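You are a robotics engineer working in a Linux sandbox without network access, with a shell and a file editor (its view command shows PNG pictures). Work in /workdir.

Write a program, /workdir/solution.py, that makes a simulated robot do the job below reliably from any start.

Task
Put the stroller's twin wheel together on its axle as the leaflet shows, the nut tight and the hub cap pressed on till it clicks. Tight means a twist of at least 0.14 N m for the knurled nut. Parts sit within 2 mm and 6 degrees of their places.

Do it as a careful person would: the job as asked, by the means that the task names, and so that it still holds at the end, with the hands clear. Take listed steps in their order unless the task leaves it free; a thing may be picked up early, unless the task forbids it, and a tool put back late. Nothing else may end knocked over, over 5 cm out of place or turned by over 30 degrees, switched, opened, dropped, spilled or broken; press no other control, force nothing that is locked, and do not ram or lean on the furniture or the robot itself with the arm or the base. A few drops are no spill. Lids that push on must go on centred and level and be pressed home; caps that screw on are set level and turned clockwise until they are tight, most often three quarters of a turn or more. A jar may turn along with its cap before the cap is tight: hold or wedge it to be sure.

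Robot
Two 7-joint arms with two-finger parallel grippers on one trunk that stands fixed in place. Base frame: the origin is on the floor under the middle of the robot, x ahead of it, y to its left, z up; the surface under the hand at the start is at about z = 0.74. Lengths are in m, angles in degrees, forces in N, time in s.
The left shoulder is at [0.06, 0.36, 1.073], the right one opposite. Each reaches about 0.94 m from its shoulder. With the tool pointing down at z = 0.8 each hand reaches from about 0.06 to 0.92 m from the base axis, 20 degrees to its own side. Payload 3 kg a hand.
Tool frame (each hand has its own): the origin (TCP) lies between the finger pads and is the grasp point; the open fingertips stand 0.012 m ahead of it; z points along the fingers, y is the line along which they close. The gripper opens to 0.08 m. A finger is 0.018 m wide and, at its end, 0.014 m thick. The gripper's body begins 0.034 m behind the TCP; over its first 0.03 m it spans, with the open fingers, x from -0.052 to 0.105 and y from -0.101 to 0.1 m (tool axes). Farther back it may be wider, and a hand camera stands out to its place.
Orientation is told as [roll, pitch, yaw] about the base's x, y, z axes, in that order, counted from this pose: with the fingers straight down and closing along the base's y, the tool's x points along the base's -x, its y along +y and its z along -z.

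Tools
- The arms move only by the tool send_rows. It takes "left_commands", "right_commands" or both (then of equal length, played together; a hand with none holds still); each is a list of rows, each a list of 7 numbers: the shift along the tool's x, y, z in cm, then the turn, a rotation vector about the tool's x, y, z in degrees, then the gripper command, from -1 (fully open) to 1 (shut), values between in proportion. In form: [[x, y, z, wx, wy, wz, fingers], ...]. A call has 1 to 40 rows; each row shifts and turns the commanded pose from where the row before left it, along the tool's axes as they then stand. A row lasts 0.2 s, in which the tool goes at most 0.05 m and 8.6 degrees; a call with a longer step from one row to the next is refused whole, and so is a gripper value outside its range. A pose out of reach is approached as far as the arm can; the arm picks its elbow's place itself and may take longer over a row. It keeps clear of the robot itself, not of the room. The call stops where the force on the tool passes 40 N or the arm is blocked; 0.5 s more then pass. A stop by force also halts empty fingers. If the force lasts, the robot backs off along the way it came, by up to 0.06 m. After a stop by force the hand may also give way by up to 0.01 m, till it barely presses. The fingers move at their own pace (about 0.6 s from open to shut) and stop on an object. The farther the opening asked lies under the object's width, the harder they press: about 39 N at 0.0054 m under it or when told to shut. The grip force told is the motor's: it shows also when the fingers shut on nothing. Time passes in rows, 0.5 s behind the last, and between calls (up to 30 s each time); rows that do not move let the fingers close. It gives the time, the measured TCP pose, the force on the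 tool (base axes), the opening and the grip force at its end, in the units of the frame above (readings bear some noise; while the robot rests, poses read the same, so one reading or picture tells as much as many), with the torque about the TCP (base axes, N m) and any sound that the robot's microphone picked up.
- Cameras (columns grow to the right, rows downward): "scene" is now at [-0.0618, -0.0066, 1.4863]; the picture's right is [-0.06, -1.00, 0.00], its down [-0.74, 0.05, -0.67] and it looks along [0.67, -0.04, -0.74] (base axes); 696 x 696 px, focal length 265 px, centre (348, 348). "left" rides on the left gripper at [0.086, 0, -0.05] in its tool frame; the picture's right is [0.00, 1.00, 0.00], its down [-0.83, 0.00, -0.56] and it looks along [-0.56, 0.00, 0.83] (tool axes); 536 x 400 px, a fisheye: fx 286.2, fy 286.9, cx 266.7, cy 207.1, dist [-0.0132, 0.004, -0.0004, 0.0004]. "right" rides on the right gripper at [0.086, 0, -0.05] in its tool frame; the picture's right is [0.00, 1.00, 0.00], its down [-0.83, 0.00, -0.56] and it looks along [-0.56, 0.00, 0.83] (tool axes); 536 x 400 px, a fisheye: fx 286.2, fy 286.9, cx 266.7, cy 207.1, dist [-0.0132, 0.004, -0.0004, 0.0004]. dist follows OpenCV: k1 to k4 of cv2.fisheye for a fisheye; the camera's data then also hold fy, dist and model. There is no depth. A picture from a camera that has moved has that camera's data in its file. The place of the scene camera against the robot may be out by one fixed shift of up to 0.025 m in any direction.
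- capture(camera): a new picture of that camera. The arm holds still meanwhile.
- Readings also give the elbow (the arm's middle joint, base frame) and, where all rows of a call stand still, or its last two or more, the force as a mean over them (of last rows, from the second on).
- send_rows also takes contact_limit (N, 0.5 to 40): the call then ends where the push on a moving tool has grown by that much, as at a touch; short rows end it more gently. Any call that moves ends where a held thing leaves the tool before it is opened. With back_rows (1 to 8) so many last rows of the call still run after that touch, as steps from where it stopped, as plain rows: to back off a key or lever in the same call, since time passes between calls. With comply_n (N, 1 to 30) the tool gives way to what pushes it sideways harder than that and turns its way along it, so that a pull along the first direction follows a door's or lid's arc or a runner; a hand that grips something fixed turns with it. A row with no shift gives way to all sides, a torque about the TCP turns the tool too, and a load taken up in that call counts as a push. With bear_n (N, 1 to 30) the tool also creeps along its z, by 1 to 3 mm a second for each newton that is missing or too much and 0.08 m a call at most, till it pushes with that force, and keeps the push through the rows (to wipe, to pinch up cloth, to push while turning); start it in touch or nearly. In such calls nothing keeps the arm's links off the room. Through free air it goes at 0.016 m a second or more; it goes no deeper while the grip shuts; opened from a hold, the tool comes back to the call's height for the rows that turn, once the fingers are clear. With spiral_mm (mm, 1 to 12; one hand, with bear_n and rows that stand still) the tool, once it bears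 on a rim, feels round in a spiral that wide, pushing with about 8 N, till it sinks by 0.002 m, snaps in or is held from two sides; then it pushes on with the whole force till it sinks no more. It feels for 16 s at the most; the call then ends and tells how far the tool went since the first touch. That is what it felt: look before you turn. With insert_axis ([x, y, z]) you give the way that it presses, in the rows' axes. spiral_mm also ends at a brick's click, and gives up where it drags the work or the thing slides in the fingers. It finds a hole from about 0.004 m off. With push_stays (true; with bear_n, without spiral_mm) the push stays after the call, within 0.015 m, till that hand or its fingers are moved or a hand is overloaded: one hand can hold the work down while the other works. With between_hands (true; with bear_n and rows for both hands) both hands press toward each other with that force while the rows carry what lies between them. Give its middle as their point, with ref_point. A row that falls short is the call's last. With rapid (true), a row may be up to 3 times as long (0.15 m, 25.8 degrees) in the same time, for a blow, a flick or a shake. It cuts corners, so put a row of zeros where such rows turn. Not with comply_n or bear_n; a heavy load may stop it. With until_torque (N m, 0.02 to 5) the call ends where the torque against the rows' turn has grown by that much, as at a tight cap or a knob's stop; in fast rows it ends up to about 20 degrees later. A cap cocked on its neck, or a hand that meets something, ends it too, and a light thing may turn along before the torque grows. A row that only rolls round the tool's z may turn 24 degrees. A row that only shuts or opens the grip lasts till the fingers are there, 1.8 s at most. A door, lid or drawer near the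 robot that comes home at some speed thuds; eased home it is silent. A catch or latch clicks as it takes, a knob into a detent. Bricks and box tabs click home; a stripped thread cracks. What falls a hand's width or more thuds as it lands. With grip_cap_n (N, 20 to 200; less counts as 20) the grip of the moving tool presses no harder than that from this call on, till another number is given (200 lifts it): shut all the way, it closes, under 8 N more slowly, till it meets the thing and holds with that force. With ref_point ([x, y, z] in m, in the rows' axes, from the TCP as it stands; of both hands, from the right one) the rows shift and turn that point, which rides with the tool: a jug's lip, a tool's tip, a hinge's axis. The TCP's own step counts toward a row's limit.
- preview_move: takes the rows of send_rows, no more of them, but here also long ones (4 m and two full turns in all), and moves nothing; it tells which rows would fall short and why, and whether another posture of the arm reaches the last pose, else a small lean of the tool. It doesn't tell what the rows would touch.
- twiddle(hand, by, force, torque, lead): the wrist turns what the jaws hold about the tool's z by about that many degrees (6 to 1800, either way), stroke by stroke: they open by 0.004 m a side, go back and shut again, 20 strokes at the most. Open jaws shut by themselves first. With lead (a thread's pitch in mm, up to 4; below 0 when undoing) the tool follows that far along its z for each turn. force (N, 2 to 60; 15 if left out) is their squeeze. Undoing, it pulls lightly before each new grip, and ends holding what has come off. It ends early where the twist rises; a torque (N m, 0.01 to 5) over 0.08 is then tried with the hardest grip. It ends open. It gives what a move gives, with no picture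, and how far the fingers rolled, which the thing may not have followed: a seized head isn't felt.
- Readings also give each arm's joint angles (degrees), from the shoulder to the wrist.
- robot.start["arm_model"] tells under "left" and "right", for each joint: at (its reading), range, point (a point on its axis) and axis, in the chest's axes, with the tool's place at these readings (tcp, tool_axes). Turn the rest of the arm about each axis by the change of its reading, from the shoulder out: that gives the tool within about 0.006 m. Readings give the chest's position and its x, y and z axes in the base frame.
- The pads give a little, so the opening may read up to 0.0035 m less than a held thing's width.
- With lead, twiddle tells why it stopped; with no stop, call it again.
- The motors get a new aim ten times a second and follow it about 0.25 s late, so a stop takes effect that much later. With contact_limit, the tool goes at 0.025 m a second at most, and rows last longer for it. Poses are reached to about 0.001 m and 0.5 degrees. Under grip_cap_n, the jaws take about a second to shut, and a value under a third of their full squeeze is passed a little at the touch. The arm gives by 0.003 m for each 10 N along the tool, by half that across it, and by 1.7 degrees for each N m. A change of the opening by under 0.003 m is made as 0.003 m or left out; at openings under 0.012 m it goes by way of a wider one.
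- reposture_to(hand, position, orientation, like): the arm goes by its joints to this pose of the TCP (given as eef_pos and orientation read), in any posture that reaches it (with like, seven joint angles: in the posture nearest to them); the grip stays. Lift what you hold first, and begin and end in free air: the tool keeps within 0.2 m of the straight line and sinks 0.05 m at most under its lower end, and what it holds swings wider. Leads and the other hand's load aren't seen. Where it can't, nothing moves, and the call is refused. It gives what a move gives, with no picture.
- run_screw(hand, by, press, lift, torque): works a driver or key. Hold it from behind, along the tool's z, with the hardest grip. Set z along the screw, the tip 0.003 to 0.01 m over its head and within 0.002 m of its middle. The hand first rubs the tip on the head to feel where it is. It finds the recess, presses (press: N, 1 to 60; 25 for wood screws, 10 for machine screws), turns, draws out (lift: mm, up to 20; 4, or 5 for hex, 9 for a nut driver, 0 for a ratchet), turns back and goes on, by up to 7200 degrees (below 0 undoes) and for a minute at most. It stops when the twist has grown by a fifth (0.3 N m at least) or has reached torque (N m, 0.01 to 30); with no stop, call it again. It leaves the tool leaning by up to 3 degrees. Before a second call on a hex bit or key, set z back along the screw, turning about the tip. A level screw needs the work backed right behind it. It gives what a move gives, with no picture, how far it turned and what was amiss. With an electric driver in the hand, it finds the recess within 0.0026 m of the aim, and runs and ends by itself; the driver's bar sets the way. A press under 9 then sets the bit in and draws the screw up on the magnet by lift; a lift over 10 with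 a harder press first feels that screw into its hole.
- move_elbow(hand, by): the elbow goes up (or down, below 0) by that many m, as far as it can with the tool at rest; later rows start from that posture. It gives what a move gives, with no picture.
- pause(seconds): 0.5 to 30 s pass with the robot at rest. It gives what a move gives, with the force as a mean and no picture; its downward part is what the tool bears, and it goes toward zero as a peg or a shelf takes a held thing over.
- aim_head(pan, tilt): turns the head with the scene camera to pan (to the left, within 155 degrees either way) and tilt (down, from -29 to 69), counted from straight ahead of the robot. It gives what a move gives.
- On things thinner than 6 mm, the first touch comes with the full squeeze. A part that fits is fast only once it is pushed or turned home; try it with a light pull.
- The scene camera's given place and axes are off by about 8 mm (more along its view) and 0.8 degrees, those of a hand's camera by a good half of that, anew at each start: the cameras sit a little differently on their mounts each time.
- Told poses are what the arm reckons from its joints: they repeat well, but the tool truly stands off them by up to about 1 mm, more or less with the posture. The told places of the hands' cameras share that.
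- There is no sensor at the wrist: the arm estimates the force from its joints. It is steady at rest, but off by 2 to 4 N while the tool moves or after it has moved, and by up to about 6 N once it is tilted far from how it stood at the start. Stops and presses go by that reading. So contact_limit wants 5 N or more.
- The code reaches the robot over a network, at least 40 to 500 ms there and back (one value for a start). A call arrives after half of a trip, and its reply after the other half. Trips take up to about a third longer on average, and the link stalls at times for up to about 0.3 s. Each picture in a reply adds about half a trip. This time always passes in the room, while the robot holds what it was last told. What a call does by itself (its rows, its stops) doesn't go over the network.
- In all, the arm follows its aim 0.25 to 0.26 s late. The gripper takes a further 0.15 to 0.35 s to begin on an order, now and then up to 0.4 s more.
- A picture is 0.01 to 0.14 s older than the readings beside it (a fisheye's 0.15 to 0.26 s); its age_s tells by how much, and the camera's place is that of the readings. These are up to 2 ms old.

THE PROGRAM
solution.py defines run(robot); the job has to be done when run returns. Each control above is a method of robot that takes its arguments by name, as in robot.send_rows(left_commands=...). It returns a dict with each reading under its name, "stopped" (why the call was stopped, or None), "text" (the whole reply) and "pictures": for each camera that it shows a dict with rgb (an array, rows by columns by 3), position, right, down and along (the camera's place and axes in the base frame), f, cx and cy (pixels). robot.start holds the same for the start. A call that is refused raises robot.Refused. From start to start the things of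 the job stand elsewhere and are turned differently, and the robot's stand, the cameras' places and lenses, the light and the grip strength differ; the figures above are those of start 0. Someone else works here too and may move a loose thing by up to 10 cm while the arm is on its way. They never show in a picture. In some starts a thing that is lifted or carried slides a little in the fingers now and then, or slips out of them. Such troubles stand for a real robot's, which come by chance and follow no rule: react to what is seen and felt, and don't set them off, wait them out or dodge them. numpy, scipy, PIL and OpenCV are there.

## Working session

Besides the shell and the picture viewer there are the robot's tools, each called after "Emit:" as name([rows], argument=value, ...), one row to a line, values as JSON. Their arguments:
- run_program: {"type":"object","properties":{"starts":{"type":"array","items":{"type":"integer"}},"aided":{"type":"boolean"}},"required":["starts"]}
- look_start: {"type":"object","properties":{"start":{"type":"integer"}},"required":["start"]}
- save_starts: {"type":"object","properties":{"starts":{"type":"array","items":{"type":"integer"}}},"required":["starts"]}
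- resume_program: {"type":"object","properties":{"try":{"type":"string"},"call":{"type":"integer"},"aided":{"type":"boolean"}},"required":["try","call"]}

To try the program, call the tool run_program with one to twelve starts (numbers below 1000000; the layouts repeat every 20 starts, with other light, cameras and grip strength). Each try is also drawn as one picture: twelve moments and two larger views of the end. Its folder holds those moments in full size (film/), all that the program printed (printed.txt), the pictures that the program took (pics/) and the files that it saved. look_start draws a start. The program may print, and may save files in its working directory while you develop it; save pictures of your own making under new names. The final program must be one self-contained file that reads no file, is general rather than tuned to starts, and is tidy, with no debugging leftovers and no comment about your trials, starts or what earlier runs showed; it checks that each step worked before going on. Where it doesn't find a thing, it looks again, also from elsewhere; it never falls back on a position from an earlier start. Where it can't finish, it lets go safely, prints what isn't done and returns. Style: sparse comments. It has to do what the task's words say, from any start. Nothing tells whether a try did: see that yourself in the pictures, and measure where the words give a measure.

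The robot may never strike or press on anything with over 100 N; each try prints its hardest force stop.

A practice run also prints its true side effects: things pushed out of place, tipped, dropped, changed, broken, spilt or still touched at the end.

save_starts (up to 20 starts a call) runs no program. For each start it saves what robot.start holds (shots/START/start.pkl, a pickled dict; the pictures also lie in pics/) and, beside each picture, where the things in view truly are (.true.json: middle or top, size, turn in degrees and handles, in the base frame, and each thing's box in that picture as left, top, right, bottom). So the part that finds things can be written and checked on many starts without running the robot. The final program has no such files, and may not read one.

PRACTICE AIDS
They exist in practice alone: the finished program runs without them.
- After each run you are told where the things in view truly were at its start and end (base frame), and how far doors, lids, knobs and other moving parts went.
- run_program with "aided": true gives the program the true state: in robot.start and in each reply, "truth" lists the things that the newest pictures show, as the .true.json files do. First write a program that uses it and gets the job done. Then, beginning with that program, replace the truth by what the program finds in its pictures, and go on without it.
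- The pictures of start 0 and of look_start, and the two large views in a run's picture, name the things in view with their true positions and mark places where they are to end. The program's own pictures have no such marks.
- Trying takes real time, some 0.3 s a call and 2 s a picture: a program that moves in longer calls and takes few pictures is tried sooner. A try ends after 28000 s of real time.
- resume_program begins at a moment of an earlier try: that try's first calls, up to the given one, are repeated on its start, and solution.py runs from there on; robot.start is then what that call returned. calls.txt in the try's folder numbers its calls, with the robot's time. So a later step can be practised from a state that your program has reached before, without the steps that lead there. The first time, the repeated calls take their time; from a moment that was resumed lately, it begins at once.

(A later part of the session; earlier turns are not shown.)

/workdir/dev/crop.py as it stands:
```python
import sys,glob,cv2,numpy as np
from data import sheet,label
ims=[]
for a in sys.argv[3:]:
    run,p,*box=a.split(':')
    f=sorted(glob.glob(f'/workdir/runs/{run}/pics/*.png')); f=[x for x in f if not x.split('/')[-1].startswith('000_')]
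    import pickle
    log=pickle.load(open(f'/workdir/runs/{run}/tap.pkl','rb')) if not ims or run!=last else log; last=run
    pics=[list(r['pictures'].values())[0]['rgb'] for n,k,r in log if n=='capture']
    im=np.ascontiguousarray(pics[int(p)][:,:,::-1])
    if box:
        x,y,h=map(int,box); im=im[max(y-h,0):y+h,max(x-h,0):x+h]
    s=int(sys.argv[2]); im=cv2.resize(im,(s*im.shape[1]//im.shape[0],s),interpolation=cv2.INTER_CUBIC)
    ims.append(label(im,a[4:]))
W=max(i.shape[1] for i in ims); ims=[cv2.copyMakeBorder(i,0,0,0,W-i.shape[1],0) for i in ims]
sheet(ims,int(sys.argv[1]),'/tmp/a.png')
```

Emit:
run_program(starts=[0,4,7,11,12,13,17,2,5,9], aided=true)

```text
start 0: the program ran to its end; ended at 1370 s after 810 calls; force stops 0; side effects: none; picture: runs/025_start0/film.png
truly, at the start (base frame, m): axle wheel middle [0.618, -0.015, 0.807], turned -90.0 degrees; brake ring middle [0.481, 0.009, 0.744], turned 44.0 degrees; nylon washer middle [0.573, 0.21, 0.759], turned -90.0 degrees; ball bearing middle [0.643, 0.245, 0.761], turned -90.0 degrees; spacer sleeve middle [0.775, 0.257, 0.761], turned -20.0 degrees; ball bearing middle [0.643, 0.305, 0.761], turned -90.0 degrees; nylon washer middle [0.573, 0.265, 0.759], turned -90.0 degrees; loose wheel middle [0.693, -0.215, 0.763], turned -70.0 degrees; nylon washer middle [0.573, 0.32, 0.759], turned -90.0 degrees; leg bracket middle [0.763, 0.017, 0.766], turned -104.0 degrees; knurled nut middle [0.558, 0.091, 0.756], turned 163.0 degrees; hub cap middle [0.561, -0.407, 0.765], turned -38.0 degrees; blue work board middle [0.658, -0.015, 0.749], turned -90.0 degrees
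truly, at the end (base frame, m): axle wheel middle [0.618, -0.015, 0.807], turned -90.0 degrees; brake ring middle [0.481, 0.009, 0.744], turned 44.0 degrees; nylon washer middle [0.573, 0.21, 0.759], turned -90.0 degrees; ball bearing middle [0.643, 0.245, 0.761], turned -90.0 degrees; spacer sleeve middle [0.696, 0.234, 0.761], turned 56.0 degrees; ball bearing middle [0.699, 0.336, 0.753], turned -32.0 degrees; nylon washer middle [0.573, 0.265, 0.759], turned -90.0 degrees; loose wheel middle [0.693, -0.215, 0.763], turned -70.0 degrees; nylon washer middle [0.573, 0.32, 0.759], turned -90.0 degrees; leg bracket middle [0.763, 0.017, 0.766], turned -104.0 degrees; knurled nut middle [0.676, 0.178, 0.756], turned -5.0 degrees; hub cap middle [0.576, -0.297, 0.765], turned -135.0 degrees
truly, parts that move: shoe proofer bottle trigger turns from 0 (shut) to 20 (open) degrees: -0 at the start, -0 to -0 on the way, -0 at the end
cap 180 -> 0; cap 180 -> 0; nut 90 -> 180; nut 90 -> 0; bearing 180 ; bearing 180 ; bearing 0 ; sleeve 90 -> 0; The twin wheel is assembled, with the nut tight and the cap clicked on.
cpu 43 s; flags: #134 p27  robot refused a move (it found no way there; nothing moved) spirals 0

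start 4: the program ran to its end; ended at 967 s after 609 calls; force stops 0; side effects: none; picture: runs/025_start4/film.png
truly, at the start (base frame, m): axle wheel middle [0.618, -0.065, 0.807], turned -90.0 degrees; brake ring middle [0.621, 0.081, 0.754], turned -56.0 degrees; nylon washer middle [0.573, 0.16, 0.759], turned -90.0 degrees; ball bearing middle [0.643, 0.195, 0.761], turned -90.0 degrees; spacer sleeve middle [0.756, 0.191, 0.761], turned 159.0 degrees; ball bearing middle [0.643, 0.255, 0.761], turned -90.0 degrees; nylon washer middle [0.573, 0.215, 0.759], turned -90.0 degrees; loose wheel middle [0.693, -0.265, 0.763], turned -70.0 degrees; nylon washer middle [0.573, 0.27, 0.759], turned -90.0 degrees; leg bracket middle [0.779, 0.041, 0.766], turned -103.0 degrees; knurled nut middle [0.515, -0.097, 0.756], turned -42.0 degrees; hub cap middle [0.531, -0.42, 0.765], turned -70.0 degrees; blue work board middle [0.658, -0.065, 0.749], turned -90.0 degrees; twin wheel leaflet middle [0.947, -0.069, 0.873], turned -92.0 degrees
truly, at the end (base frame, m): axle wheel middle [0.618, -0.065, 0.807], turned -90.0 degrees; brake ring middle [0.621, 0.081, 0.754], turned -56.0 degrees; nylon washer middle [0.573, 0.16, 0.759], turned -90.0 degrees; ball bearing middle [0.686, 0.157, 0.753], turned 65.0 degrees; spacer sleeve middle [0.43, 0.007, 0.751], turned 132.0 degrees; ball bearing middle [0.643, 0.255, 0.761], turned -90.0 degrees; nylon washer middle [0.573, 0.215, 0.759], turned -90.0 degrees; loose wheel middle [0.693, -0.265, 0.763], turned -70.0 degrees; nylon washer middle [0.573, 0.27, 0.759], turned -90.0 degrees; leg bracket middle [0.779, 0.041, 0.766], turned -103.0 degrees; knurled nut middle [0.426, 0.027, 0.746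], turned 29.0 degrees; hub cap middle [0.569, -0.335, 0.765], turned 9.0 degrees; blue work board middle [0.658, -0.065, 0.749], turned -90.0 degrees
cap 180 -> 0; cap 90 -> 0; nut 180 ; bearing 180 ; bearing 180 ; sleeve 90 -> 0; The twin wheel is assembled, with the nut tight and the cap clicked on.
cpu 32 s; flags: #335 p55  knurled nut slipped out of the fingers | #437 p68 !!  ['left hand out of reach, approached as far as the arm can'] | #437 p68  left hand could not reach its aim spirals 0

start 7: the program ran to its end; ended at 1095 s after 645 calls; force stops 0; side effects: none; picture: runs/025_start7/film.png
truly, at the start (base frame, m): axle wheel middle [0.6, -0.04, 0.807], turned -87.0 degrees; brake ring middle [0.689, 0.077, 0.754], turned -84.0 degrees; nylon washer middle [0.623, 0.16, 0.759], turned -90.0 degrees; ball bearing middle [0.693, 0.195, 0.761], turned -90.0 degrees; spacer sleeve middle [0.757, 0.193, 0.761], turned 20.0 degrees; ball bearing middle [0.693, 0.255, 0.761], turned -90.0 degrees; nylon washer middle [0.623, 0.215, 0.759], turned -90.0 degrees; loose wheel middle [0.791, -0.229, 0.763], turned 84.0 degrees; nylon washer middle [0.623, 0.27, 0.759], turned -90.0 degrees; leg bracket middle [0.829, 0.07, 0.766], turned -107.0 degrees; knurled nut middle [0.489, -0.099, 0.746], turned 118.0 degrees; hub cap middle [0.683, -0.373, 0.765], turned 93.0 degrees; blue work board middle [0.708, -0.065, 0.749], turned -90.0 degrees
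truly, at the end (base frame, m): axle wheel middle [0.6, -0.04, 0.807], turned -87.0 degrees; brake ring middle [0.689, 0.077, 0.754], turned -84.0 degrees; nylon washer middle [0.623, 0.16, 0.759], turned -90.0 degrees; ball bearing middle [0.693, 0.195, 0.761], turned -90.0 degrees; spacer sleeve middle [0.706, 0.107, 0.761], turned 57.0 degrees; ball bearing middle [0.744, 0.306, 0.753], turned 17.0 degrees; nylon washer middle [0.623, 0.215, 0.759], turned -90.0 degrees; loose wheel middle [0.791, -0.229, 0.763], turned 84.0 degrees; nylon washer middle [0.623, 0.27, 0.759], turned -90.0 degrees; leg bracket middle [0.829, 0.07, 0.766], turned -107.0 degrees; knurled nut middle [0.414, -0.009, 0.746], turned 113.0 degrees; hub cap middle [0.619, -0.299, 0.765], turned -54.0 degrees; blue work board middle [0.708, -0.065, 0.749], turned -90.0 degrees
cap 180 -> 0; cap 180 -> 0; nut 0 ; bearing 0 ; bearing 90 -> 0; sleeve 0 ; The twin wheel is assembled, with the nut tight and the cap clicked on.
cpu 39 s; flags: #137 p27  hub cap slipped out of the fingers | #428 p69  knurled nut slipped out of the fingers | #490 p77  bearing slipped out of the fingers spirals 0

start 11: the program ran to its end; ended at 1443 s after 916 calls; force stops 0; side effects: none; picture: runs/025_start11/film.png
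truly, at the start (base frame, m): axle wheel middle [0.668, -0.065, 0.807], turned -90.0 degrees; brake ring middle [0.574, 0.067, 0.754], turned 75.0 degrees; nylon washer middle [0.623, 0.16, 0.759], turned -90.0 degrees; ball bearing middle [0.693, 0.195, 0.761], turned -90.0 degrees; spacer sleeve middle [0.835, 0.196, 0.761], turned -113.0 degrees; ball bearing middle [0.693, 0.255, 0.761], turned -90.0 degrees; nylon washer middle [0.623, 0.215, 0.759], turned -90.0 degrees; loose wheel middle [0.77, -0.257, 0.763], turned -116.0 degrees; nylon washer middle [0.623, 0.27, 0.759], turned -90.0 degrees; leg bracket middle [0.81, 0.02, 0.766], turned 80.0 degrees; knurled nut middle [0.513, -0.081, 0.746], turned 68.0 degrees; hub cap middle [0.592, -0.379, 0.765], turned 150.0 degrees; blue work board middle [0.708, -0.065, 0.749], turned -90.0 degrees
truly, at the end (base frame, m): axle wheel middle [0.414, -0.039, 0.803], turned -88.0 degrees; brake ring middle [0.574, 0.067, 0.754], turned 74.0 degrees; nylon washer middle [0.623, 0.16, 0.759], turned -90.0 degrees; ball bearing middle [0.693, 0.195, 0.761], turned -90.0 degrees; spacer sleeve middle [0.45, 0.033, 0.746], turned -88.0 degrees; ball bearing middle [0.753, 0.352, 0.743], turned -111.0 degrees; nylon washer middle [0.623, 0.215, 0.759], turned -90.0 degrees; loose wheel middle [0.77, -0.257, 0.763], turned -116.0 degrees; nylon washer middle [0.623, 0.27, 0.759], turned -90.0 degrees; leg bracket middle [0.81, 0.02, 0.766], turned 80.0 degrees; knurled nut middle [0.45, -0.007, 0.746], turned 8.0 degrees; hub cap middle [0.649, -0.333, 0.765], turned -136.0 degrees; blue work board middle [0.708, -0.065, 0.749], turned -90.0 degrees
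truly, parts that move: shoe proofer bottle trigger turns from 0 (shut) to 20 (open) degrees: -0 at the start, -0 to -0 on the way, -0 at the end
cap 90 -> 0; cap 180 -> 0; nut 90 -> 0; nut 180 ; bearing 180 ; bearing 180 ; bearing 0 ; sleeve 90 FAILED; The twin wheel is assembled, with the nut tight and the cap clicked on.
cpu 48 s; flags: #727 p106  fingers met something at the spacer sleeve | #757 p111 re is no room to set the spacer sleeve down | #913 p145  spacer sleeve is not where it was spirals 0

start 12: the program ran to its end; ended at 1358 s after 801 calls; force stops 0; side effects: none; picture: runs/025_start12/film.png
truly, at the start (base frame, m): axle wheel middle [0.668, -0.065, 0.807], turned -90.0 degrees; brake ring middle [0.486, -0.084, 0.744], turned 110.0 degrees; nylon washer middle [0.623, 0.16, 0.759], turned -90.0 degrees; ball bearing middle [0.693, 0.195, 0.761], turned -90.0 degrees; spacer sleeve middle [0.699, 0.069, 0.761], turned -13.0 degrees; ball bearing middle [0.693, 0.255, 0.761], turned -90.0 degrees; nylon washer middle [0.623, 0.215, 0.759], turned -90.0 degrees; loose wheel middle [0.718, -0.245, 0.763], turned 7.0 degrees; nylon washer middle [0.623, 0.27, 0.759], turned -90.0 degrees; leg bracket middle [0.778, 0.082, 0.766], turned -82.0 degrees; knurled nut middle [0.521, -0.009, 0.746], turned -32.0 degrees; hub cap middle [0.563, -0.388, 0.765], turned 22.0 degrees; blue work board middle [0.708, -0.065, 0.749], turned -90.0 degrees; twin wheel leaflet middle [0.974, -0.039, 0.873], turned -90.0 degrees
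truly, at the end (base frame, m): axle wheel middle [0.668, -0.065, 0.807], turned -90.0 degrees; brake ring middle [0.486, -0.084, 0.744], turned 110.0 degrees; nylon washer middle [0.623, 0.16, 0.759], turned -90.0 degrees; ball bearing middle [0.693, 0.195, 0.761], turned -90.0 degrees; spacer sleeve middle [0.68, 0.137, 0.761], turned -30.0 degrees; ball bearing middle [0.742, 0.296, 0.753], turned -77.0 degrees; nylon washer middle [0.623, 0.215, 0.759], turned -90.0 degrees; loose wheel middle [0.718, -0.245, 0.763], turned 7.0 degrees; nylon washer middle [0.623, 0.27, 0.759], turned -90.0 degrees; leg bracket middle [0.778, 0.082, 0.766], turned -82.0 degrees; knurled nut middle [0.503, 0.089, 0.746], turned 79.0 degrees; hub cap middle [0.613, -0.343, 0.765], turned 88.0 degrees; blue work board middle [0.708, -0.065, 0.749], turned -90.0 degrees
cap 180 -> 0; cap 180 -> 0; nut 90 -> 180; nut 90 -> 0; bearing 0 ; bearing 180 ; bearing 90 -> 0; sleeve 180 ; The twin wheel is assembled, with the nut tight and the cap clicked on.
cpu 45 s; flags: #127 p27  hub cap is not where it was spirals 0

start 13: the program ran to its end; ended at 1046 s after 626 calls; force stops 0; side effects: none; picture: runs/025_start13/film.png
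truly, at the start (base frame, m): axle wheel middle [0.586, 0.014, 0.807], turned -178.0 degrees; brake ring middle [0.498, 0.14, 0.751], turned 135.0 degrees; nylon washer middle [0.573, 0.21, 0.759], turned -90.0 degrees; ball bearing middle [0.643, 0.245, 0.761], turned -90.0 degrees; spacer sleeve middle [0.79, 0.214, 0.761], turned 110.0 degrees; ball bearing middle [0.643, 0.305, 0.761], turned -90.0 degrees; nylon washer middle [0.573, 0.265, 0.759], turned -90.0 degrees; loose wheel middle [0.724, -0.177, 0.763], turned 77.0 degrees; nylon washer middle [0.573, 0.32, 0.759], turned -90.0 degrees; leg bracket middle [0.764, 0.043, 0.766], turned -118.0 degrees; knurled nut middle [0.536, -0.095, 0.756], turned 165.0 degrees; hub cap middle [0.602, -0.348, 0.765], turned 94.0 degrees; blue work board middle [0.658, -0.015, 0.749], turned -90.0 degrees; twin wheel leaflet middle [0.946, -0.024, 0.873], turned -90.0 degrees
truly, at the end (base frame, m): axle wheel middle [0.586, 0.014, 0.807], turned -178.0 degrees; brake ring middle [0.498, 0.14, 0.751], turned 135.0 degrees; nylon washer middle [0.573, 0.21, 0.759], turned -90.0 degrees; ball bearing middle [0.643, 0.245, 0.761], turned -90.0 degrees; spacer sleeve middle [0.699, 0.153, 0.761], turned 71.0 degrees; ball bearing middle [0.697, 0.373, 0.753], turned 141.0 degrees; nylon washer middle [0.573, 0.265, 0.759], turned -90.0 degrees; loose wheel middle [0.724, -0.177, 0.763], turned 77.0 degrees; nylon washer middle [0.573, 0.32, 0.759], turned -90.0 degrees; leg bracket middle [0.764, 0.043, 0.766], turned -118.0 degrees; knurled nut middle [0.696, -0.302, 0.756], turned 54.0 degrees; hub cap middle [0.574, -0.281, 0.765], turned 109.0 degrees
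cap 180 -> 0; cap 90 -> 0; nut 90 -> 180; nut 0 ; bearing 0 ; bearing 0 ; bearing 0 ; sleeve 0 ; The twin wheel is assembled, with the nut tight and the cap clicked on.
cpu 33 s; flags: #123 p27  hub cap is not where it was spirals 0

start 17: the program ran to its end; ended at 1103 s after 705 calls; force stops 0; side effects: none; picture: runs/025_start17/film.png
truly, at the start (base frame, m): axle wheel middle [0.668, -0.065, 0.807], turned -90.0 degrees; brake ring middle [0.667, 0.092, 0.754], turned -18.0 degrees; nylon washer middle [0.623, 0.16, 0.759], turned -90.0 degrees; ball bearing middle [0.693, 0.195, 0.761], turned -90.0 degrees; spacer sleeve middle [0.833, 0.168, 0.761], turned -16.0 degrees; ball bearing middle [0.693, 0.255, 0.761], turned -90.0 degrees; nylon washer middle [0.623, 0.215, 0.759], turned -90.0 degrees; loose wheel middle [0.743, -0.265, 0.763], turned -70.0 degrees; nylon washer middle [0.623, 0.27, 0.759], turned -90.0 degrees; leg bracket middle [0.778, 0.081, 0.766], turned -82.0 degrees; knurled nut middle [0.504, -0.061, 0.746], turned 58.0 degrees; hub cap middle [0.587, -0.35, 0.765], turned -144.0 degrees; blue work board middle [0.708, -0.065, 0.749], turned -90.0 degrees
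truly, at the end (base frame, m): axle wheel middle [0.668, -0.065, 0.807], turned -90.0 degrees; brake ring middle [0.667, 0.092, 0.754], turned -18.0 degrees; nylon washer middle [0.623, 0.16, 0.759], turned -90.0 degrees; ball bearing middle [0.693, 0.195, 0.761], turned -90.0 degrees; spacer sleeve middle [0.745, 0.296, 0.768], turned -90.0 degrees; ball bearing middle [0.741, 0.291, 0.753], turned -145.0 degrees; nylon washer middle [0.623, 0.215, 0.759], turned -90.0 degrees; loose wheel middle [0.743, -0.265, 0.763], turned -70.0 degrees; nylon washer middle [0.623, 0.27, 0.759], turned -90.0 degrees; leg bracket middle [0.778, 0.081, 0.766], turned -82.0 degrees; knurled nut middle [0.465, -0.002, 0.746], turned 86.0 degrees; hub cap middle [0.604, -0.288, 0.765], turned 37.0 degrees; blue work board middle [0.708, -0.065, 0.749], turned -90.0 degrees
truly, parts that move: shoe proofer bottle trigger turns from 0 (shut) to 20 (open) degrees: -0 at the start, -0 to -0 on the way, -0 at the end
cap 180 -> 0; cap 180 -> 0; nut 180 ; nut 0 ; bearing 0 ; bearing 0 ; bearing 180 ; sleeve 90 -> 180; The twin wheel is assembled, with the nut tight and the cap clicked on.
cpu 36 s; flags: #606 p90  fingers met something at the spacer sleeve spirals 0

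start 2: the program ran to its end; ended at 1189 s after 705 calls; force stops 0; side effects: none; picture: runs/025_start2/film.png
truly, at the start (base frame, m): axle wheel middle [0.718, -0.015, 0.807], turned -90.0 degrees; brake ring middle [0.551, 0.048, 0.744], turned 43.0 degrees; nylon washer middle [0.673, 0.21, 0.759], turned -90.0 degrees; ball bearing middle [0.743, 0.245, 0.761], turned -90.0 degrees; spacer sleeve middle [0.796, 0.276, 0.761], turned 178.0 degrees; ball bearing middle [0.743, 0.305, 0.761], turned -90.0 degrees; nylon washer middle [0.673, 0.265, 0.759], turned -90.0 degrees; loose wheel middle [0.846, -0.212, 0.763], turned -175.0 degrees; nylon washer middle [0.673, 0.32, 0.759], turned -90.0 degrees; leg bracket middle [0.848, 0.108, 0.766], turned 85.0 degrees; knurled nut middle [0.571, -0.108, 0.746], turned -165.0 degrees; hub cap middle [0.629, -0.355, 0.765], turned -158.0 degrees; blue work board middle [0.758, -0.015, 0.749], turned -90.0 degrees
truly, at the end (base frame, m): axle wheel middle [0.718, -0.015, 0.807], turned -90.0 degrees; brake ring middle [0.551, 0.048, 0.744], turned 43.0 degrees; nylon washer middle [0.673, 0.21, 0.759], turned -90.0 degrees; ball bearing middle [0.763, 0.21, 0.753], turned -179.0 degrees; spacer sleeve middle [0.757, 0.185, 0.761], turned 82.0 degrees; ball bearing middle [0.743, 0.305, 0.761], turned -90.0 degrees; nylon washer middle [0.673, 0.265, 0.759], turned -90.0 degrees; loose wheel middle [0.846, -0.212, 0.763], turned -175.0 degrees; nylon washer middle [0.673, 0.32, 0.759], turned -90.0 degrees; leg bracket middle [0.848, 0.108, 0.766], turned 85.0 degrees; knurled nut middle [0.525, -0.094, 0.746], turned -22.0 degrees; hub cap middle [0.659, -0.288, 0.765], turned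 55.0 degrees
cap 180 -> 0; cap 180 -> 0; nut 90 -> 180; nut 90 -> 0; bearing 0 ; The twin wheel is assembled, with the nut tight and the cap clicked on.
cpu 39 s; flags: #172 p32  hub cap slipped out of the fingers | #506 p81  knurled nut slipped out of the fingers | #573 p90 !!  ['left hand out of reach, approached as far as the arm can'] | #573 p90  left hand could not reach its aim | #612 p93 !!  ['left hand out of reach, approached as far as the arm can'] | #612 p93  left hand could not reach its aim | #690 p101 !!  ['left hand out of reach, approached as far  spirals 0

start 5: the program ran to its end; ended at 1093 s after 689 calls; force stops 0; side effects: none; picture: runs/025_start5/film.png
truly, at the start (base frame, m): axle wheel middle [0.604, -0.003, 0.807], turned 89.0 degrees; brake ring middle [0.434, 0.047, 0.744], turned -163.0 degrees; nylon washer middle [0.573, 0.21, 0.759], turned -90.0 degrees; ball bearing middle [0.643, 0.245, 0.761], turned -90.0 degrees; spacer sleeve middle [0.598, 0.166, 0.761], turned -71.0 degrees; ball bearing middle [0.643, 0.305, 0.761], turned -90.0 degrees; nylon washer middle [0.573, 0.265, 0.759], turned -90.0 degrees; loose wheel middle [0.667, -0.205, 0.763], turned 30.0 degrees; nylon washer middle [0.573, 0.32, 0.759], turned -90.0 degrees; leg bracket middle [0.766, 0.194, 0.766], turned 86.0 degrees; knurled nut middle [0.514, -0.13, 0.756], turned 51.0 degrees; hub cap middle [0.489, -0.317, 0.76], turned -166.0 degrees; blue work board middle [0.658, -0.015, 0.749], turned -90.0 degrees
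truly, at the end (base frame, m): axle wheel middle [0.604, -0.003, 0.807], turned 89.0 degrees; brake ring middle [0.434, 0.047, 0.744], turned -163.0 degrees; nylon washer middle [0.573, 0.21, 0.759], turned -90.0 degrees; ball bearing middle [0.643, 0.245, 0.761], turned -90.0 degrees; spacer sleeve middle [0.622, 0.202, 0.761], turned 118.0 degrees; ball bearing middle [0.684, 0.186, 0.753], turned -15.0 degrees; nylon washer middle [0.573, 0.265, 0.759], turned -90.0 degrees; loose wheel middle [0.667, -0.205, 0.763], turned 30.0 degrees; leg bracket middle [0.766, 0.194, 0.766], turned 86.0 degrees; knurled nut middle [0.579, -0.184, 0.756], turned 132.0 degrees; hub cap middle [0.583, -0.322, 0.765], turned -99.0 degrees
truly, parts that move: shoe proofer bottle trigger turns from 0 (shut) to 20 (open) degrees: -0 at the start, -0 to -0 on the way, -0 at the end
cap 180 -> 0; nut 0 ; nut 180 ; bearing 180 ; bearing 90 -> 0; sleeve 90 -> 0; The twin wheel is assembled, with the nut tight and the cap clicked on.
cpu 41 s; flags: #92 p20  hub cap slipped out of the fingers | #217 p39  hub cap slipped out of the fingers | #357 p60  bearing slipped out of the fingers spirals 0

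start 9: the program ran to its end; ended at 1206 s after 754 calls; force stops 0; side effects: none; picture: runs/025_start9/film.png
truly, at the start (base frame, m): axle wheel middle [0.618, -0.065, 0.807], turned -90.0 degrees; brake ring middle [0.369, -0.016, 0.744], turned 60.0 degrees; nylon washer middle [0.573, 0.16, 0.759], turned -90.0 degrees; ball bearing middle [0.643, 0.195, 0.761], turned -90.0 degrees; spacer sleeve middle [0.608, 0.204, 0.761], turned 9.0 degrees; ball bearing middle [0.643, 0.255, 0.761], turned -90.0 degrees; nylon washer middle [0.573, 0.215, 0.759], turned -90.0 degrees; loose wheel middle [0.721, -0.282, 0.763], turned 126.0 degrees; nylon washer middle [0.573, 0.27, 0.759], turned -90.0 degrees; leg bracket middle [0.772, -0.046, 0.766], turned 114.0 degrees; knurled nut middle [0.518, -0.035, 0.756], turned -86.0 degrees; hub cap middle [0.551, -0.416, 0.765], turned -164.0 degrees; blue work board middle [0.658, -0.065, 0.749], turned -90.0 degrees
truly, at the end (base frame, m): axle wheel middle [0.618, -0.065, 0.807], turned -90.0 degrees; brake ring middle [0.369, -0.016, 0.744], turned 60.0 degrees; nylon washer middle [0.573, 0.16, 0.759], turned -90.0 degrees; ball bearing middle [0.643, 0.195, 0.761], turned -90.0 degrees; spacer sleeve middle [0.695, 0.153, 0.761], turned 30.0 degrees; ball bearing middle [0.703, 0.172, 0.753], turned -165.0 degrees; nylon washer middle [0.573, 0.215, 0.759], turned -90.0 degrees; loose wheel middle [0.721, -0.282, 0.763], turned 126.0 degrees; nylon washer middle [0.573, 0.27, 0.759], turned -90.0 degrees; leg bracket middle [0.772, -0.046, 0.766], turned 114.0 degrees; knurled nut middle [0.518, -0.035, 0.756], turned -86.0 degrees; hub cap middle [0.51, -0.016, 0.771], turned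 4.0 degrees; blue work board middle [0.658, -0.065, 0.749], turned -90.0 degrees
truly, parts that move: shoe proofer bottle trigger turns from 0 (shut) to 20 (open) degrees: -0 at the start, -0 to -0 on the way, -0 at the end
cap 180 -> 0; cap 180 -> 0; bearing 90 -> 180; -> 180; bearing 90 -> 0; bearing 0 ; sleeve 90 -> 180; The twin wheel is assembled, with the nut tight and the cap clicked on.
cpu 43 s; flags: #308 p51  hub cap slipped out of the fingers | #360 p60  knurled nut is not where it was | #371 p63  knurled nut is not where it was | #474 p77  bearing slipped out of the fingers spirals 0
```

```bash
cd /workdir/dev; cat lg.sh; bash lg.sh 025_start11 700 920 170; echo; bash lg.sh 025_start12 110 240 170; echo;  bash lg.sh 025_start0 110 160 170
```

```text
#!/bin/bash
# usage: lg.sh run from_call to_call [width]
awk -v a=$2 -v b=$3 '{n=substr($2,2)+0; if(n>=a && n<=b) print}' /workdir/runs/$1/log.txt | sed -e 's/the commanded pose is now.*//' -e 's/^ *[0-9]* //' -e 's/ q0.00//' | tr -s ' ' | cut -c1-${4:-170}
#703 p103 took 0.0122 [sleev 0.609,0.125,0.7755 t96 err 1.5,-1.8,19.5 T90]
#707 p103 laid [ 1.89 -0.26 8.92] [ 5. 21. 0.] [sleev 0.446,0.008,0.7575 t81 err -162.1,-119.3,1.5 T90]
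#717 p105 inspect [sleev 0.448,0.009,0.7571 t90 q0.68 err 0.1,-0.4,-0.9 T90]
#717 p105 grip left [-175. -16. 0.] open 0.031 firm 0 gr 0 cost 17.6 [sleev 0.448,0.009,0.7571 t90 q0.58 err 0.1,-0.4,-0.9 T90]
#719 p105 posture [ 46. 10. -2. 131. 7. 35. -48.] [0.2 0.3 0. ]
#724 p106 pregrasp [-1.41 -0.04 0. ] share 0.30
#727 p106 touch 6.3
#727 p106 SETBACK the fingers met something at the spacer sleeve
#732 p106 posture [34. 56. -4. 55. 3. 70. -4.] [ 0.2 -0.3 0.2]
#737 p108 axle left moved [-0.02 -0.05] share 0.94 [0.94 0.94]
#743 p110 inspect [sleev 0.448,0.008,0.7571 t90 q0.81 err 0.2,-0.5,-0.9 T90]
#743 p110 grip left [-85. -4. 0.] open 0.040 firm 0 gr 0 cost 30.0 [sleev 0.448,0.008,0.7571 t90 q0.58 err 0.2,-0.5,-0.9 T90]
#747 p111 pregrasp [-0.02 -1.13 0. ] share 0.55
#757 p111 took 0.0219 [sleev 0.448,0.007,0.7776 t90 err 0.2,-2.2,19.6 T90]
#757 p111 SETBACK there is no room to set the spacer sleeve down
#769 p113 axle left moved [ 0.28 -0.05] share 0.92 [0.92 0.92]
#775 p115 inspect [sleev 0.453,0.001,0.7470 t90 q0.29 err 4.5,-6.7,-11.0 T90]
#782 p117 inspect [sleev 0.451,0.005,0.7570 t90 q0.30 err 2.3,-3.2,-1.0 T90]
#785 p117 posture [ -2. -11. -0. 146. -0. 45. -92.] [ 0.6 -0.8 0. ]
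#787 p117 posture [ 20. -13. 0. 148. -0. 44. -25.] [ 0.2 -0. 0.1]
#789 p117 posture [ 37. -4. 4. 140. 0. 44. 41.] [-0.1 0.3 0.1]
#796 p119 posture [ 3. 6. -2. 127. 0. 47. 1.] [-0.1 0. -0.3]
#811 p123 posture [ 18. -13. 2. 148. 1. 44. -26.] [ 0.6 0.6 -0.1]
#813 p123 posture [ 43. -4. -2. 140. -0. 44. 41.] [ 0. 0.5 -0.5]
#817 p124 posture [ 10. -15. 3. 152. 1. 43. 12.] [ 0. 0.7 -0.1]
#831 p129 sighting [sleev 0.446,0.008,0.7510 t0 q0.80 err -2.7,-0.2,-7.0 T90]
#836 p130 posture [ 45. 12. 1. 127. -0. 41. 4.] [0.6 0.3 0.4]
#838 p131 inspect [sleev 0.446,0.006,0.7644 t13 q0.28 err -2.7,-1.5,6.4 T90]
#845 p133 inspect [sleev 0.451,0.002,0.7470 t90 q0.34 err 1.7,-5.6,-11.0 T90]
#848 p133 posture [ -5. -11. 2. 146. 1. 45. -93.] [0.3 0.1 0.5]
#855 p135 inspect [wheel 0.669,-0.064,0.8070 t0 q1.01 err 1.1,1.0,0.0 T0]
#855 p135 grip right [70. -0. -0.] open 0.026 firm 1 gr 0 cost 0.0 [wheel 0.669,-0.064,0.8070 t0 err 1.1,1.0,0.0 T0]
#859 p136 pregrasp [ 0.04 -0.07 0. ] share 0.93
#864 p136 took 0.0077 [wheel 0.669,-0.065,0.8269 t0 err 0.8,-0.2,19.9 T0]
#865 p136 tilt 40
#872 p136 posture [ 45. 2. -3. 142. 0. 36. -28.] [ 0. 0.2 -0.2]
#874 p136 laid [0.14 0.46 7.72] [70. 0. 0.] [wheel 0.414,-0.044,0.8047 t0 err -253.9,21.5,-2.3 T0]
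#891 p140 sighting [sleev 0.466,0.027,0.7510 t0 q0.37 err 15.8,-5.6,5.0 T90]
#895 p140 posture [ 3. -2. 16. 140. 1. 41. -46.] [ 0. -0.2 0.4]
#897 p140 posture [ 34. 16. 2. 122. -0. 42. -4.] [ 0. -0.1 -0.1]
#902 p142 inspect [sleev 0.448,0.036,0.7570 t90 q0.33 err -1.8,3.0,11.0 T90]
#909 p144 inspect [sleev 0.449,0.033,0.7483 t83 q0.43 err -1.1,0.1,2.3 T90]
#909 p144 grip left [-91. 0. 0.] open 0.040 firm 0 gr 1 cost 32.1 [sleev 0.449,0.033,0.7483 t83 q0.58 err -1.1,0.1,2.3 T90]
#913 p145 pregrasp [ 0.86 1.66 -0. ] share 0.23
#913 p145 SETBACK the spacer sleeve is not where it was

#115 p24 inspect [cap 0.625,-0.350,0.7645 t0 q0.64 err 0.6,0.2,-0.5 T180]
#121 p26 inspect [cap 0.624,-0.350,0.7645 t0 q0.62 err 0.4,0.2,-0.5 T180]
#121 p26 grip right [ 70. -30. 0.] open 0.061 firm 0 gr 0 cost 39.6 [cap 0.624,-0.350,0.7645 t0 q0.79 err 0.4,0.2,-0.5 T180]
#124 p26 posture [ -6. 14. 1. 127. 47. 41. -111.] [0.1 0.1 0.1]
#127 p27 pregrasp [3.32 2.51 0. ] share 0.07
#127 p27 SETBACK the hub cap is not where it was
#135 p29 axle right moved [ 0.01 -0.04] share 0.92 [0.92 0.92]
#137 p29 posture [ 8. 22. -3. 113. 2. 46. 2.] [ 0.6 0.8 -0.4]
#142 p31 inspect [cap 0.686,-0.414,0.7645 t0 q0.59 err 1.5,-1.0,-0.5 T180]
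#148 p33 inspect [cap 0.686,-0.414,0.7645 t0 q0.66 err 0.8,-0.7,-0.5 T180]
#148 p33 grip right [50. 42. -0.] open 0.061 firm 0 gr 0 cost 38.5 [cap 0.686,-0.414,0.7645 t0 q0.79 err 0.8,-0.7,-0.5 T180]
#153 p34 pregrasp [ 0.32 0.4 -0. ] share 0.61
#159 p34 took 0.0426 [cap 0.686,-0.413,0.7839 t180 err 1.1,-0.4,18.9 T180]
#163 p34 posture [ -7. 25. 0. 105. 5. 56. -150.] [-0.1 0.3 0. ]
#166 p34 laid [ 0.33 -0.4 -0.85] [185. -33. 0.] [cap 0.660,-0.434,0.7741 t105 err -24.6,-21.4,9.1 T180]
#175 p34 posture [ 2. 28. -7. 103. 4. 50. 1.] [-0.1 -0.5 0.4]
#180 p36 inspect [cap 0.670,-0.435,0.7722 t90 q0.47 err 1.3,-0.3,0.2 T90]
#184 p37 mouth facing 0.44 share 0.51
#187 p38 mouth facing 0.41 share 0.23
#187 p38 grip right [ 6. -12. -0.] open 0.061 firm 0 gr 0 cost 20.7 [cap 0.670,-0.435,0.7722 t90 q0.79 err 1.3,-0.3,0.2 T90]
#192 p39 pregrasp [-0.75 -0.2 0. ] share 0.70
#202 p39 took 0.0429 [cap 0.669,-0.436,0.7928 t91 err 0.4,-0.6,20.8 T90]
#207 p39 laid [ 1.59 -0.19 -0.7 ] [96. 55. -0.] [cap 0.622,-0.424,0.7715 t25 err -47.5,10.8,-0.5 T90]
#219 p41 inspect [cap 0.624,-0.415,0.7645 t0 q0.96 err 0.3,-0.5,-0.5 T0]
#219 p41 grip right [40. -0. -0.] open 0.061 firm 1 gr 0 cost 1.9 [cap 0.624,-0.415,0.7645 t0 q0.79 err 0.3,-0.5,-0.5 T0]
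#223 p42 pregrasp [-0.09 0.07 -0. ] share 0.87
#232 p42 took 0.0435 [cap 0.625,-0.415,0.7841 t0 err 0.7,-0.0,19.1 T0]
#234 p43 FETCHED [cap 0.625,-0.415,0.7845 t0 err 0.7,0.1,-0.5 T0]
#238 p43 laid [-0.43 -0.31 -0.3 ] [40. 0. -0.] [cap 0.612,-0.340,0.7642 t0 err -12.4,74.7,-20.8 T0]

#111 p24 inspect [cap 0.588,-0.326,0.7645 t0 q0.64 err -0.5,0.4,-0.5 T180]
#117 p26 inspect [cap 0.588,-0.326,0.7645 t0 q0.66 err -0.5,0.5,-0.5 T180]
#117 p26 grip right [60. 42. 0.] open 0.061 firm 0 gr 0 cost 38.5 [cap 0.588,-0.326,0.7645 t0 q0.79 err -0.5,0.5,-0.5 T180]
#122 p27 pregrasp [ 0.29 0.67 -0. ] share 0.62
#130 p27 took 0.0433 [cap 0.589,-0.325,0.7839 t180 err 0.0,0.7,18.9 T180]
#134 p27 SETBACK the robot refused a move (it found no way there; nothing moved)
#141 p27 posture [-84. -41. 98. 143. 16. 32. 77.] [ 0. -0.2 0. ]
#143 p27 posture [ 32. 12. -10. 131. -21. 27. 62.] [-0.1 -0.2 -0.5]
#149 p29 axle right moved [-0.12 -0.01] share 0.97 [0.97 0.97]
#156 p31 inspect [cap 0.535,-0.350,0.7721 t90 q0.61 err -0.8,2.0,0.1 T90]
```

```bash
cd /workdir/dev; bash lg.sh 025_start2 545 705 170; echo; bash lg.sh 025_start4 415 445 170; echo;  bash lg.sh 025_start9 280 380 170; grep -h mouth ../runs/025*/log.txt | awk '{print $6,$8}' | paste - - | tr '\n' '|'
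```

```text
#545 p87 posture [ -6. -11. 3. 145. 1. 45. -93.] [0.2 0. 0.3]
#552 p89 inspect [beari 0.743,0.245,0.7615 t0 q0.96 err -0.0,-0.2,0.5 T0]
#552 p89 grip left [-50. 0. 0.] open 0.039 firm 1 gr 0 cost 0.9 [beari 0.743,0.245,0.7615 t0 q0.90 err -0.0,-0.2,0.5 T0]
#556 p90 pregrasp [ 0.16 0.18 -0. ] share 0.92
#566 p90 took 0.0207 [beari 0.743,0.245,0.7802 t0 err -0.5,-0.3,19.2 T0]
#573 p90 !! ['left hand out of reach, approached as far as the arm can']
#573 p90 SETBACK the left hand could not reach its aim
#578 p90 posture [ 15. 22. 1. 103. -1. 56. -68.] [-0.1 -0.4 0.4]
#582 p90 laid [ 0.09 0.01 -0.21] [-85. 0. 0.] [beari 0.758,0.184,0.7533 t0 err 15.1,-61.0,-7.7 T0]
#593 p92 inspect [beari 0.758,0.184,0.7535 t0 q0.98 err -0.4,-0.3,0.5 T0]
#593 p92 grip left [-60. 0. -0.] open 0.039 firm 1 gr 1 cost 0.9 [beari 0.758,0.184,0.7535 t0 q0.90 err -0.4,-0.3,0.5 T0]
#597 p93 pregrasp [-0.02 0.11 -0. ] share 0.96
#601 p93 touch -0.0
#605 p93 took 0.021 [beari 0.757,0.184,0.7736 t0 err -0.7,0.1,20.6 T0]
#612 p93 !! ['left hand out of reach, approached as far as the arm can']
#612 p93 SETBACK the left hand could not reach its aim
#616 p93 posture [ 24. 38. -0. 81. -26. 86. -43.] [-0.4 -0.6 -0.1]
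#620 p93 laid [0.24 0.42 0.19] [-75. 0. -0.] [beari 0.758,0.184,0.7537 t0 err 0.2,0.4,0.7 T0]
#631 p95 inspect [beari 0.758,0.184,0.7535 t0 q0.96 err -0.1,-1.1,0.5 T0]
#631 p95 grip left [-60. 0. 0.] open 0.039 firm 1 gr 1 cost 0.9 [beari 0.758,0.184,0.7535 t0 q0.90 err -0.1,-1.1,0.5 T0]
#635 p96 pregrasp [ 0.23 0.03 -0. ] share 0.97
#644 p96 took 0.0207 [beari 0.758,0.184,0.7723 t0 err -0.3,-1.2,19.3 T0]
#649 p96 HEARD thud
#651 p96 TUMBLED bearing
#661 p98 SAMPLE bearing {'name': 'ball bearing', 'centre': [0.763, 0.207, 0.753], 'size': [0.022, 0.022, 0.007], 'yaw': 176.0, 'tilt': 0, 'foot_top_z': [0.75, 0.757]}
#667 p100 inspect [sleev 0.796,0.276,0.7610 t0 q0.81 err -0.0,-0.4,-0.0 T0]
#667 p100 grip left [20. 4. -0.] open 0.031 firm 1 gr 0 cost 0.8 [sleev 0.796,0.276,0.7610 t0 q0.66 err -0.0,-0.4,-0.0 T0]
#671 p101 pregrasp [-0.03 -0.25 -0. ] share 0.77
#681 p101 took 0.0123 [sleev 0.796,0.275,0.7811 t0 err -0.0,-0.7,20.1 T0]
#686 p101 posture [ 32. -2. -16. 132. 2. 78. 4.] [-0.4 0.2 -0.4]
#690 p101 !! ['left hand out of reach, approached as far as the arm can']
#690 p101 SETBACK the left hand could not reach its aim
#692 p101 posture [ 37. 79. -22. 24. -43. 128. -65.] [-0.3 -0.3 0.4]
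#699 p101 laid [-0.19 0.66 3.8 ] [-76. 4. 0.] [sleev 0.758,0.185,0.7648 t0 err -38.2,-91.3,3.8 T0]

#415 p65 SAMPLE bearing {'name': 'ball bearing', 'centre': [0.687, 0.132, 0.753], 'size': [0.022, 0.022, 0.007], 'yaw': 106.0, 'tilt': 180, 'foot_top_z': [0.75, 0.757]}
#421 p67 inspect [beari 0.688,0.133,0.7535 t0 q0.98 err 1.2,0.6,0.5 T180] [beari 0.603,0.075,0.7490 t77 q0.22 err -84.4,-57.0,-4.0 T180] [beari 0.640,0.075,0.7574 t78 q0.
#421 p67 grip left [-60. 0. 0.] open 0.039 firm 1 gr 1 cost 0.9 [beari 0.688,0.133,0.7535 t0 q0.84 err 1.2,0.6,0.5 T180]
#425 p68 pregrasp [-0.12 0.34 -0. ] share 0.94
#428 p68 touch 0.4
#432 p68 took 0.0207 [beari 0.688,0.133,0.7735 t0 err 0.6,1.4,20.5 T180]
#437 p68 !! ['left hand out of reach, approached as far as the arm can']
#437 p68 SETBACK the left hand could not reach its aim
#442 p68 posture [ 24. 12. -1. 117. 0. 51. -55.] [0.1 0.2 0.1]

#280 p48 inspect [cap 0.560,-0.292,0.7719 t90 q0.61 err -0.3,1.6,-0.1 T90]
#283 p49 mouth facing 0.43 share 0.79
#285 p49 posture [ -2. 15. -1. 123. 0. 42. -18.] [-0.2 -0.5 -0.2]
#287 p50 mouth facing 0.42 share 0.19
#287 p50 grip right [105. -24. 0.] open 0.061 firm 0 gr 0 cost 16.5 [cap 0.560,-0.292,0.7719 t90 q0.75 err -0.3,1.6,-0.1 T90]
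#290 p50 posture [ -1. 9. 2. 131. 31. 50. -126.] [ 0.1 -0.6 -0.3]
#293 p51 pregrasp [ 0.07 -0.01 0. ] share 0.73
#303 p51 took 0.0435 [cap 0.560,-0.293,0.7925 t92 err -0.5,1.2,20.5 T90]
#307 p51 posture [ 6. 24. 2. 114. -50. 76. -40.] [-0.1 0.3 0.2]
#308 p51 SETBACK the hub cap slipped out of the fingers
#319 p53 axle right moved [ 0. -0.01] share 0.96 [0.96 0.96]
#326 p55 inspect [cap 0.607,-0.424,0.7645 t0 q0.94 err 0.3,0.9,-0.5 T0]
#326 p55 grip right [40. -0. 0.] open 0.061 firm 1 gr 0 cost 2.1 [cap 0.607,-0.424,0.7645 t0 q0.75 err 0.3,0.9,-0.5 T0]
#330 p56 pregrasp [0.62 0.54 0. ] share 0.80
#338 p56 took 0.0425 [cap 0.608,-0.424,0.7851 t0 err 0.6,1.5,20.1 T0]
#340 p57 FETCHED [cap 0.608,-0.423,0.7848 t0 err 0.5,0.6,-0.2 T0]
#344 p57 laid [ 0.07 0.75 -0.39] [40. -0. 0.] [cap 0.580,-0.303,0.7641 t0 err -27.0,120.8,-20.9 T0]
#350 p57 posture [ 24. 11. -0. 128. 0. 40. -14.] [-0.1 0.3 -0.1]
#356 p59 inspect [nut 0.518,-0.034,0.7560 t0 q0.95 err 0.4,0.6,-0.0 T0 axleyaw [-90.0]] [nut 0.397,-0.011,0.7494 t34 q0.38 err -120.7,23.5,-6.6 T0 axleyaw [-90.0]]
#356 p59 grip right [20. -0. 0.] open 0.045 firm 1 gr 0 cost 0.3 [nut 0.518,-0.034,0.7560 t0 q0.61 err 0.4,0.6,-0.0 T0 axleyaw [-90.0]]
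#360 p60 pregrasp [-0.09 -0.64 0. ] share 0.21
#360 p60 SETBACK the knurled nut is not where it was
#367 p62 inspect [nut 0.518,-0.035,0.7560 t0 q0.95 err 0.3,0.3,0.0 T0 axleyaw [-90.0]] [nut 0.396,-0.010,0.7470 t32 q0.37 err -121.9,25.0,-9.0 T0 axleyaw [-90.0]]
#367 p62 grip right [20. -0. -0.] open 0.045 firm 1 gr 0 cost 0.3 [nut 0.518,-0.035,0.7560 t0 q0.61 err 0.3,0.3,0.0 T0 axleyaw [-90.0]]
#371 p63 pregrasp [ 0.14 -0.24 0. ] share 0.22
#371 p63 SETBACK the knurled nut is not where it was
#375 p63 posture [ -5. -11. 3. 145. 1. 45. -93.] [0.7 1.1 0.4]
0.44 0.39	0.39 0.25|0.42 0.84	0.35 0.32|0.44 0.19	0.43 0.80|0.42 0.78	0.47 0.28|0.44 0.51	0.41 0.23|0.40 0.84	0.47 0.28|0.44 0.83	0.40 0.22|0.41 0.82	0.43 0.36|0.43 0.85	0.44 0.34|0.44 0.47	0.37 0.34|0.41 0.92	0.43 0.29|0.40 0.90	0.44 0.25|0.44 0.87	0.43 0.21|0.46 0.40	0.39 0.16|0.43 0.82	0.42 0.25|0.42 0.44	0.45 0.31|0.42 0.83	0.45 0.30|0.43 0.84	0.42 0.24|0.43 0.79	0.42 0.19|
```

```bash
cd /workdir/dev; export OMP_NUM_THREADS=1; grep -E "mouth facing 0.4. share 0.(39|4.|51)" ../runs/025*/log.txt; python3 crop.py 2 480 025_start9:60 025_start9:59
```

```text
../runs/025_start0/log.txt: 251 #165 p34 mouth facing 0.44 share 0.39
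../runs/025_start12/log.txt: 276 #184 p37 mouth facing 0.44 share 0.51
../runs/025_start17/log.txt: 444 #296 p49 mouth facing 0.44 share 0.47
../runs/025_start4/log.txt: 407 #264 p46 mouth facing 0.46 share 0.40
../runs/025_start7/log.txt: 234 #163 p34 mouth facing 0.42 share 0.44
```

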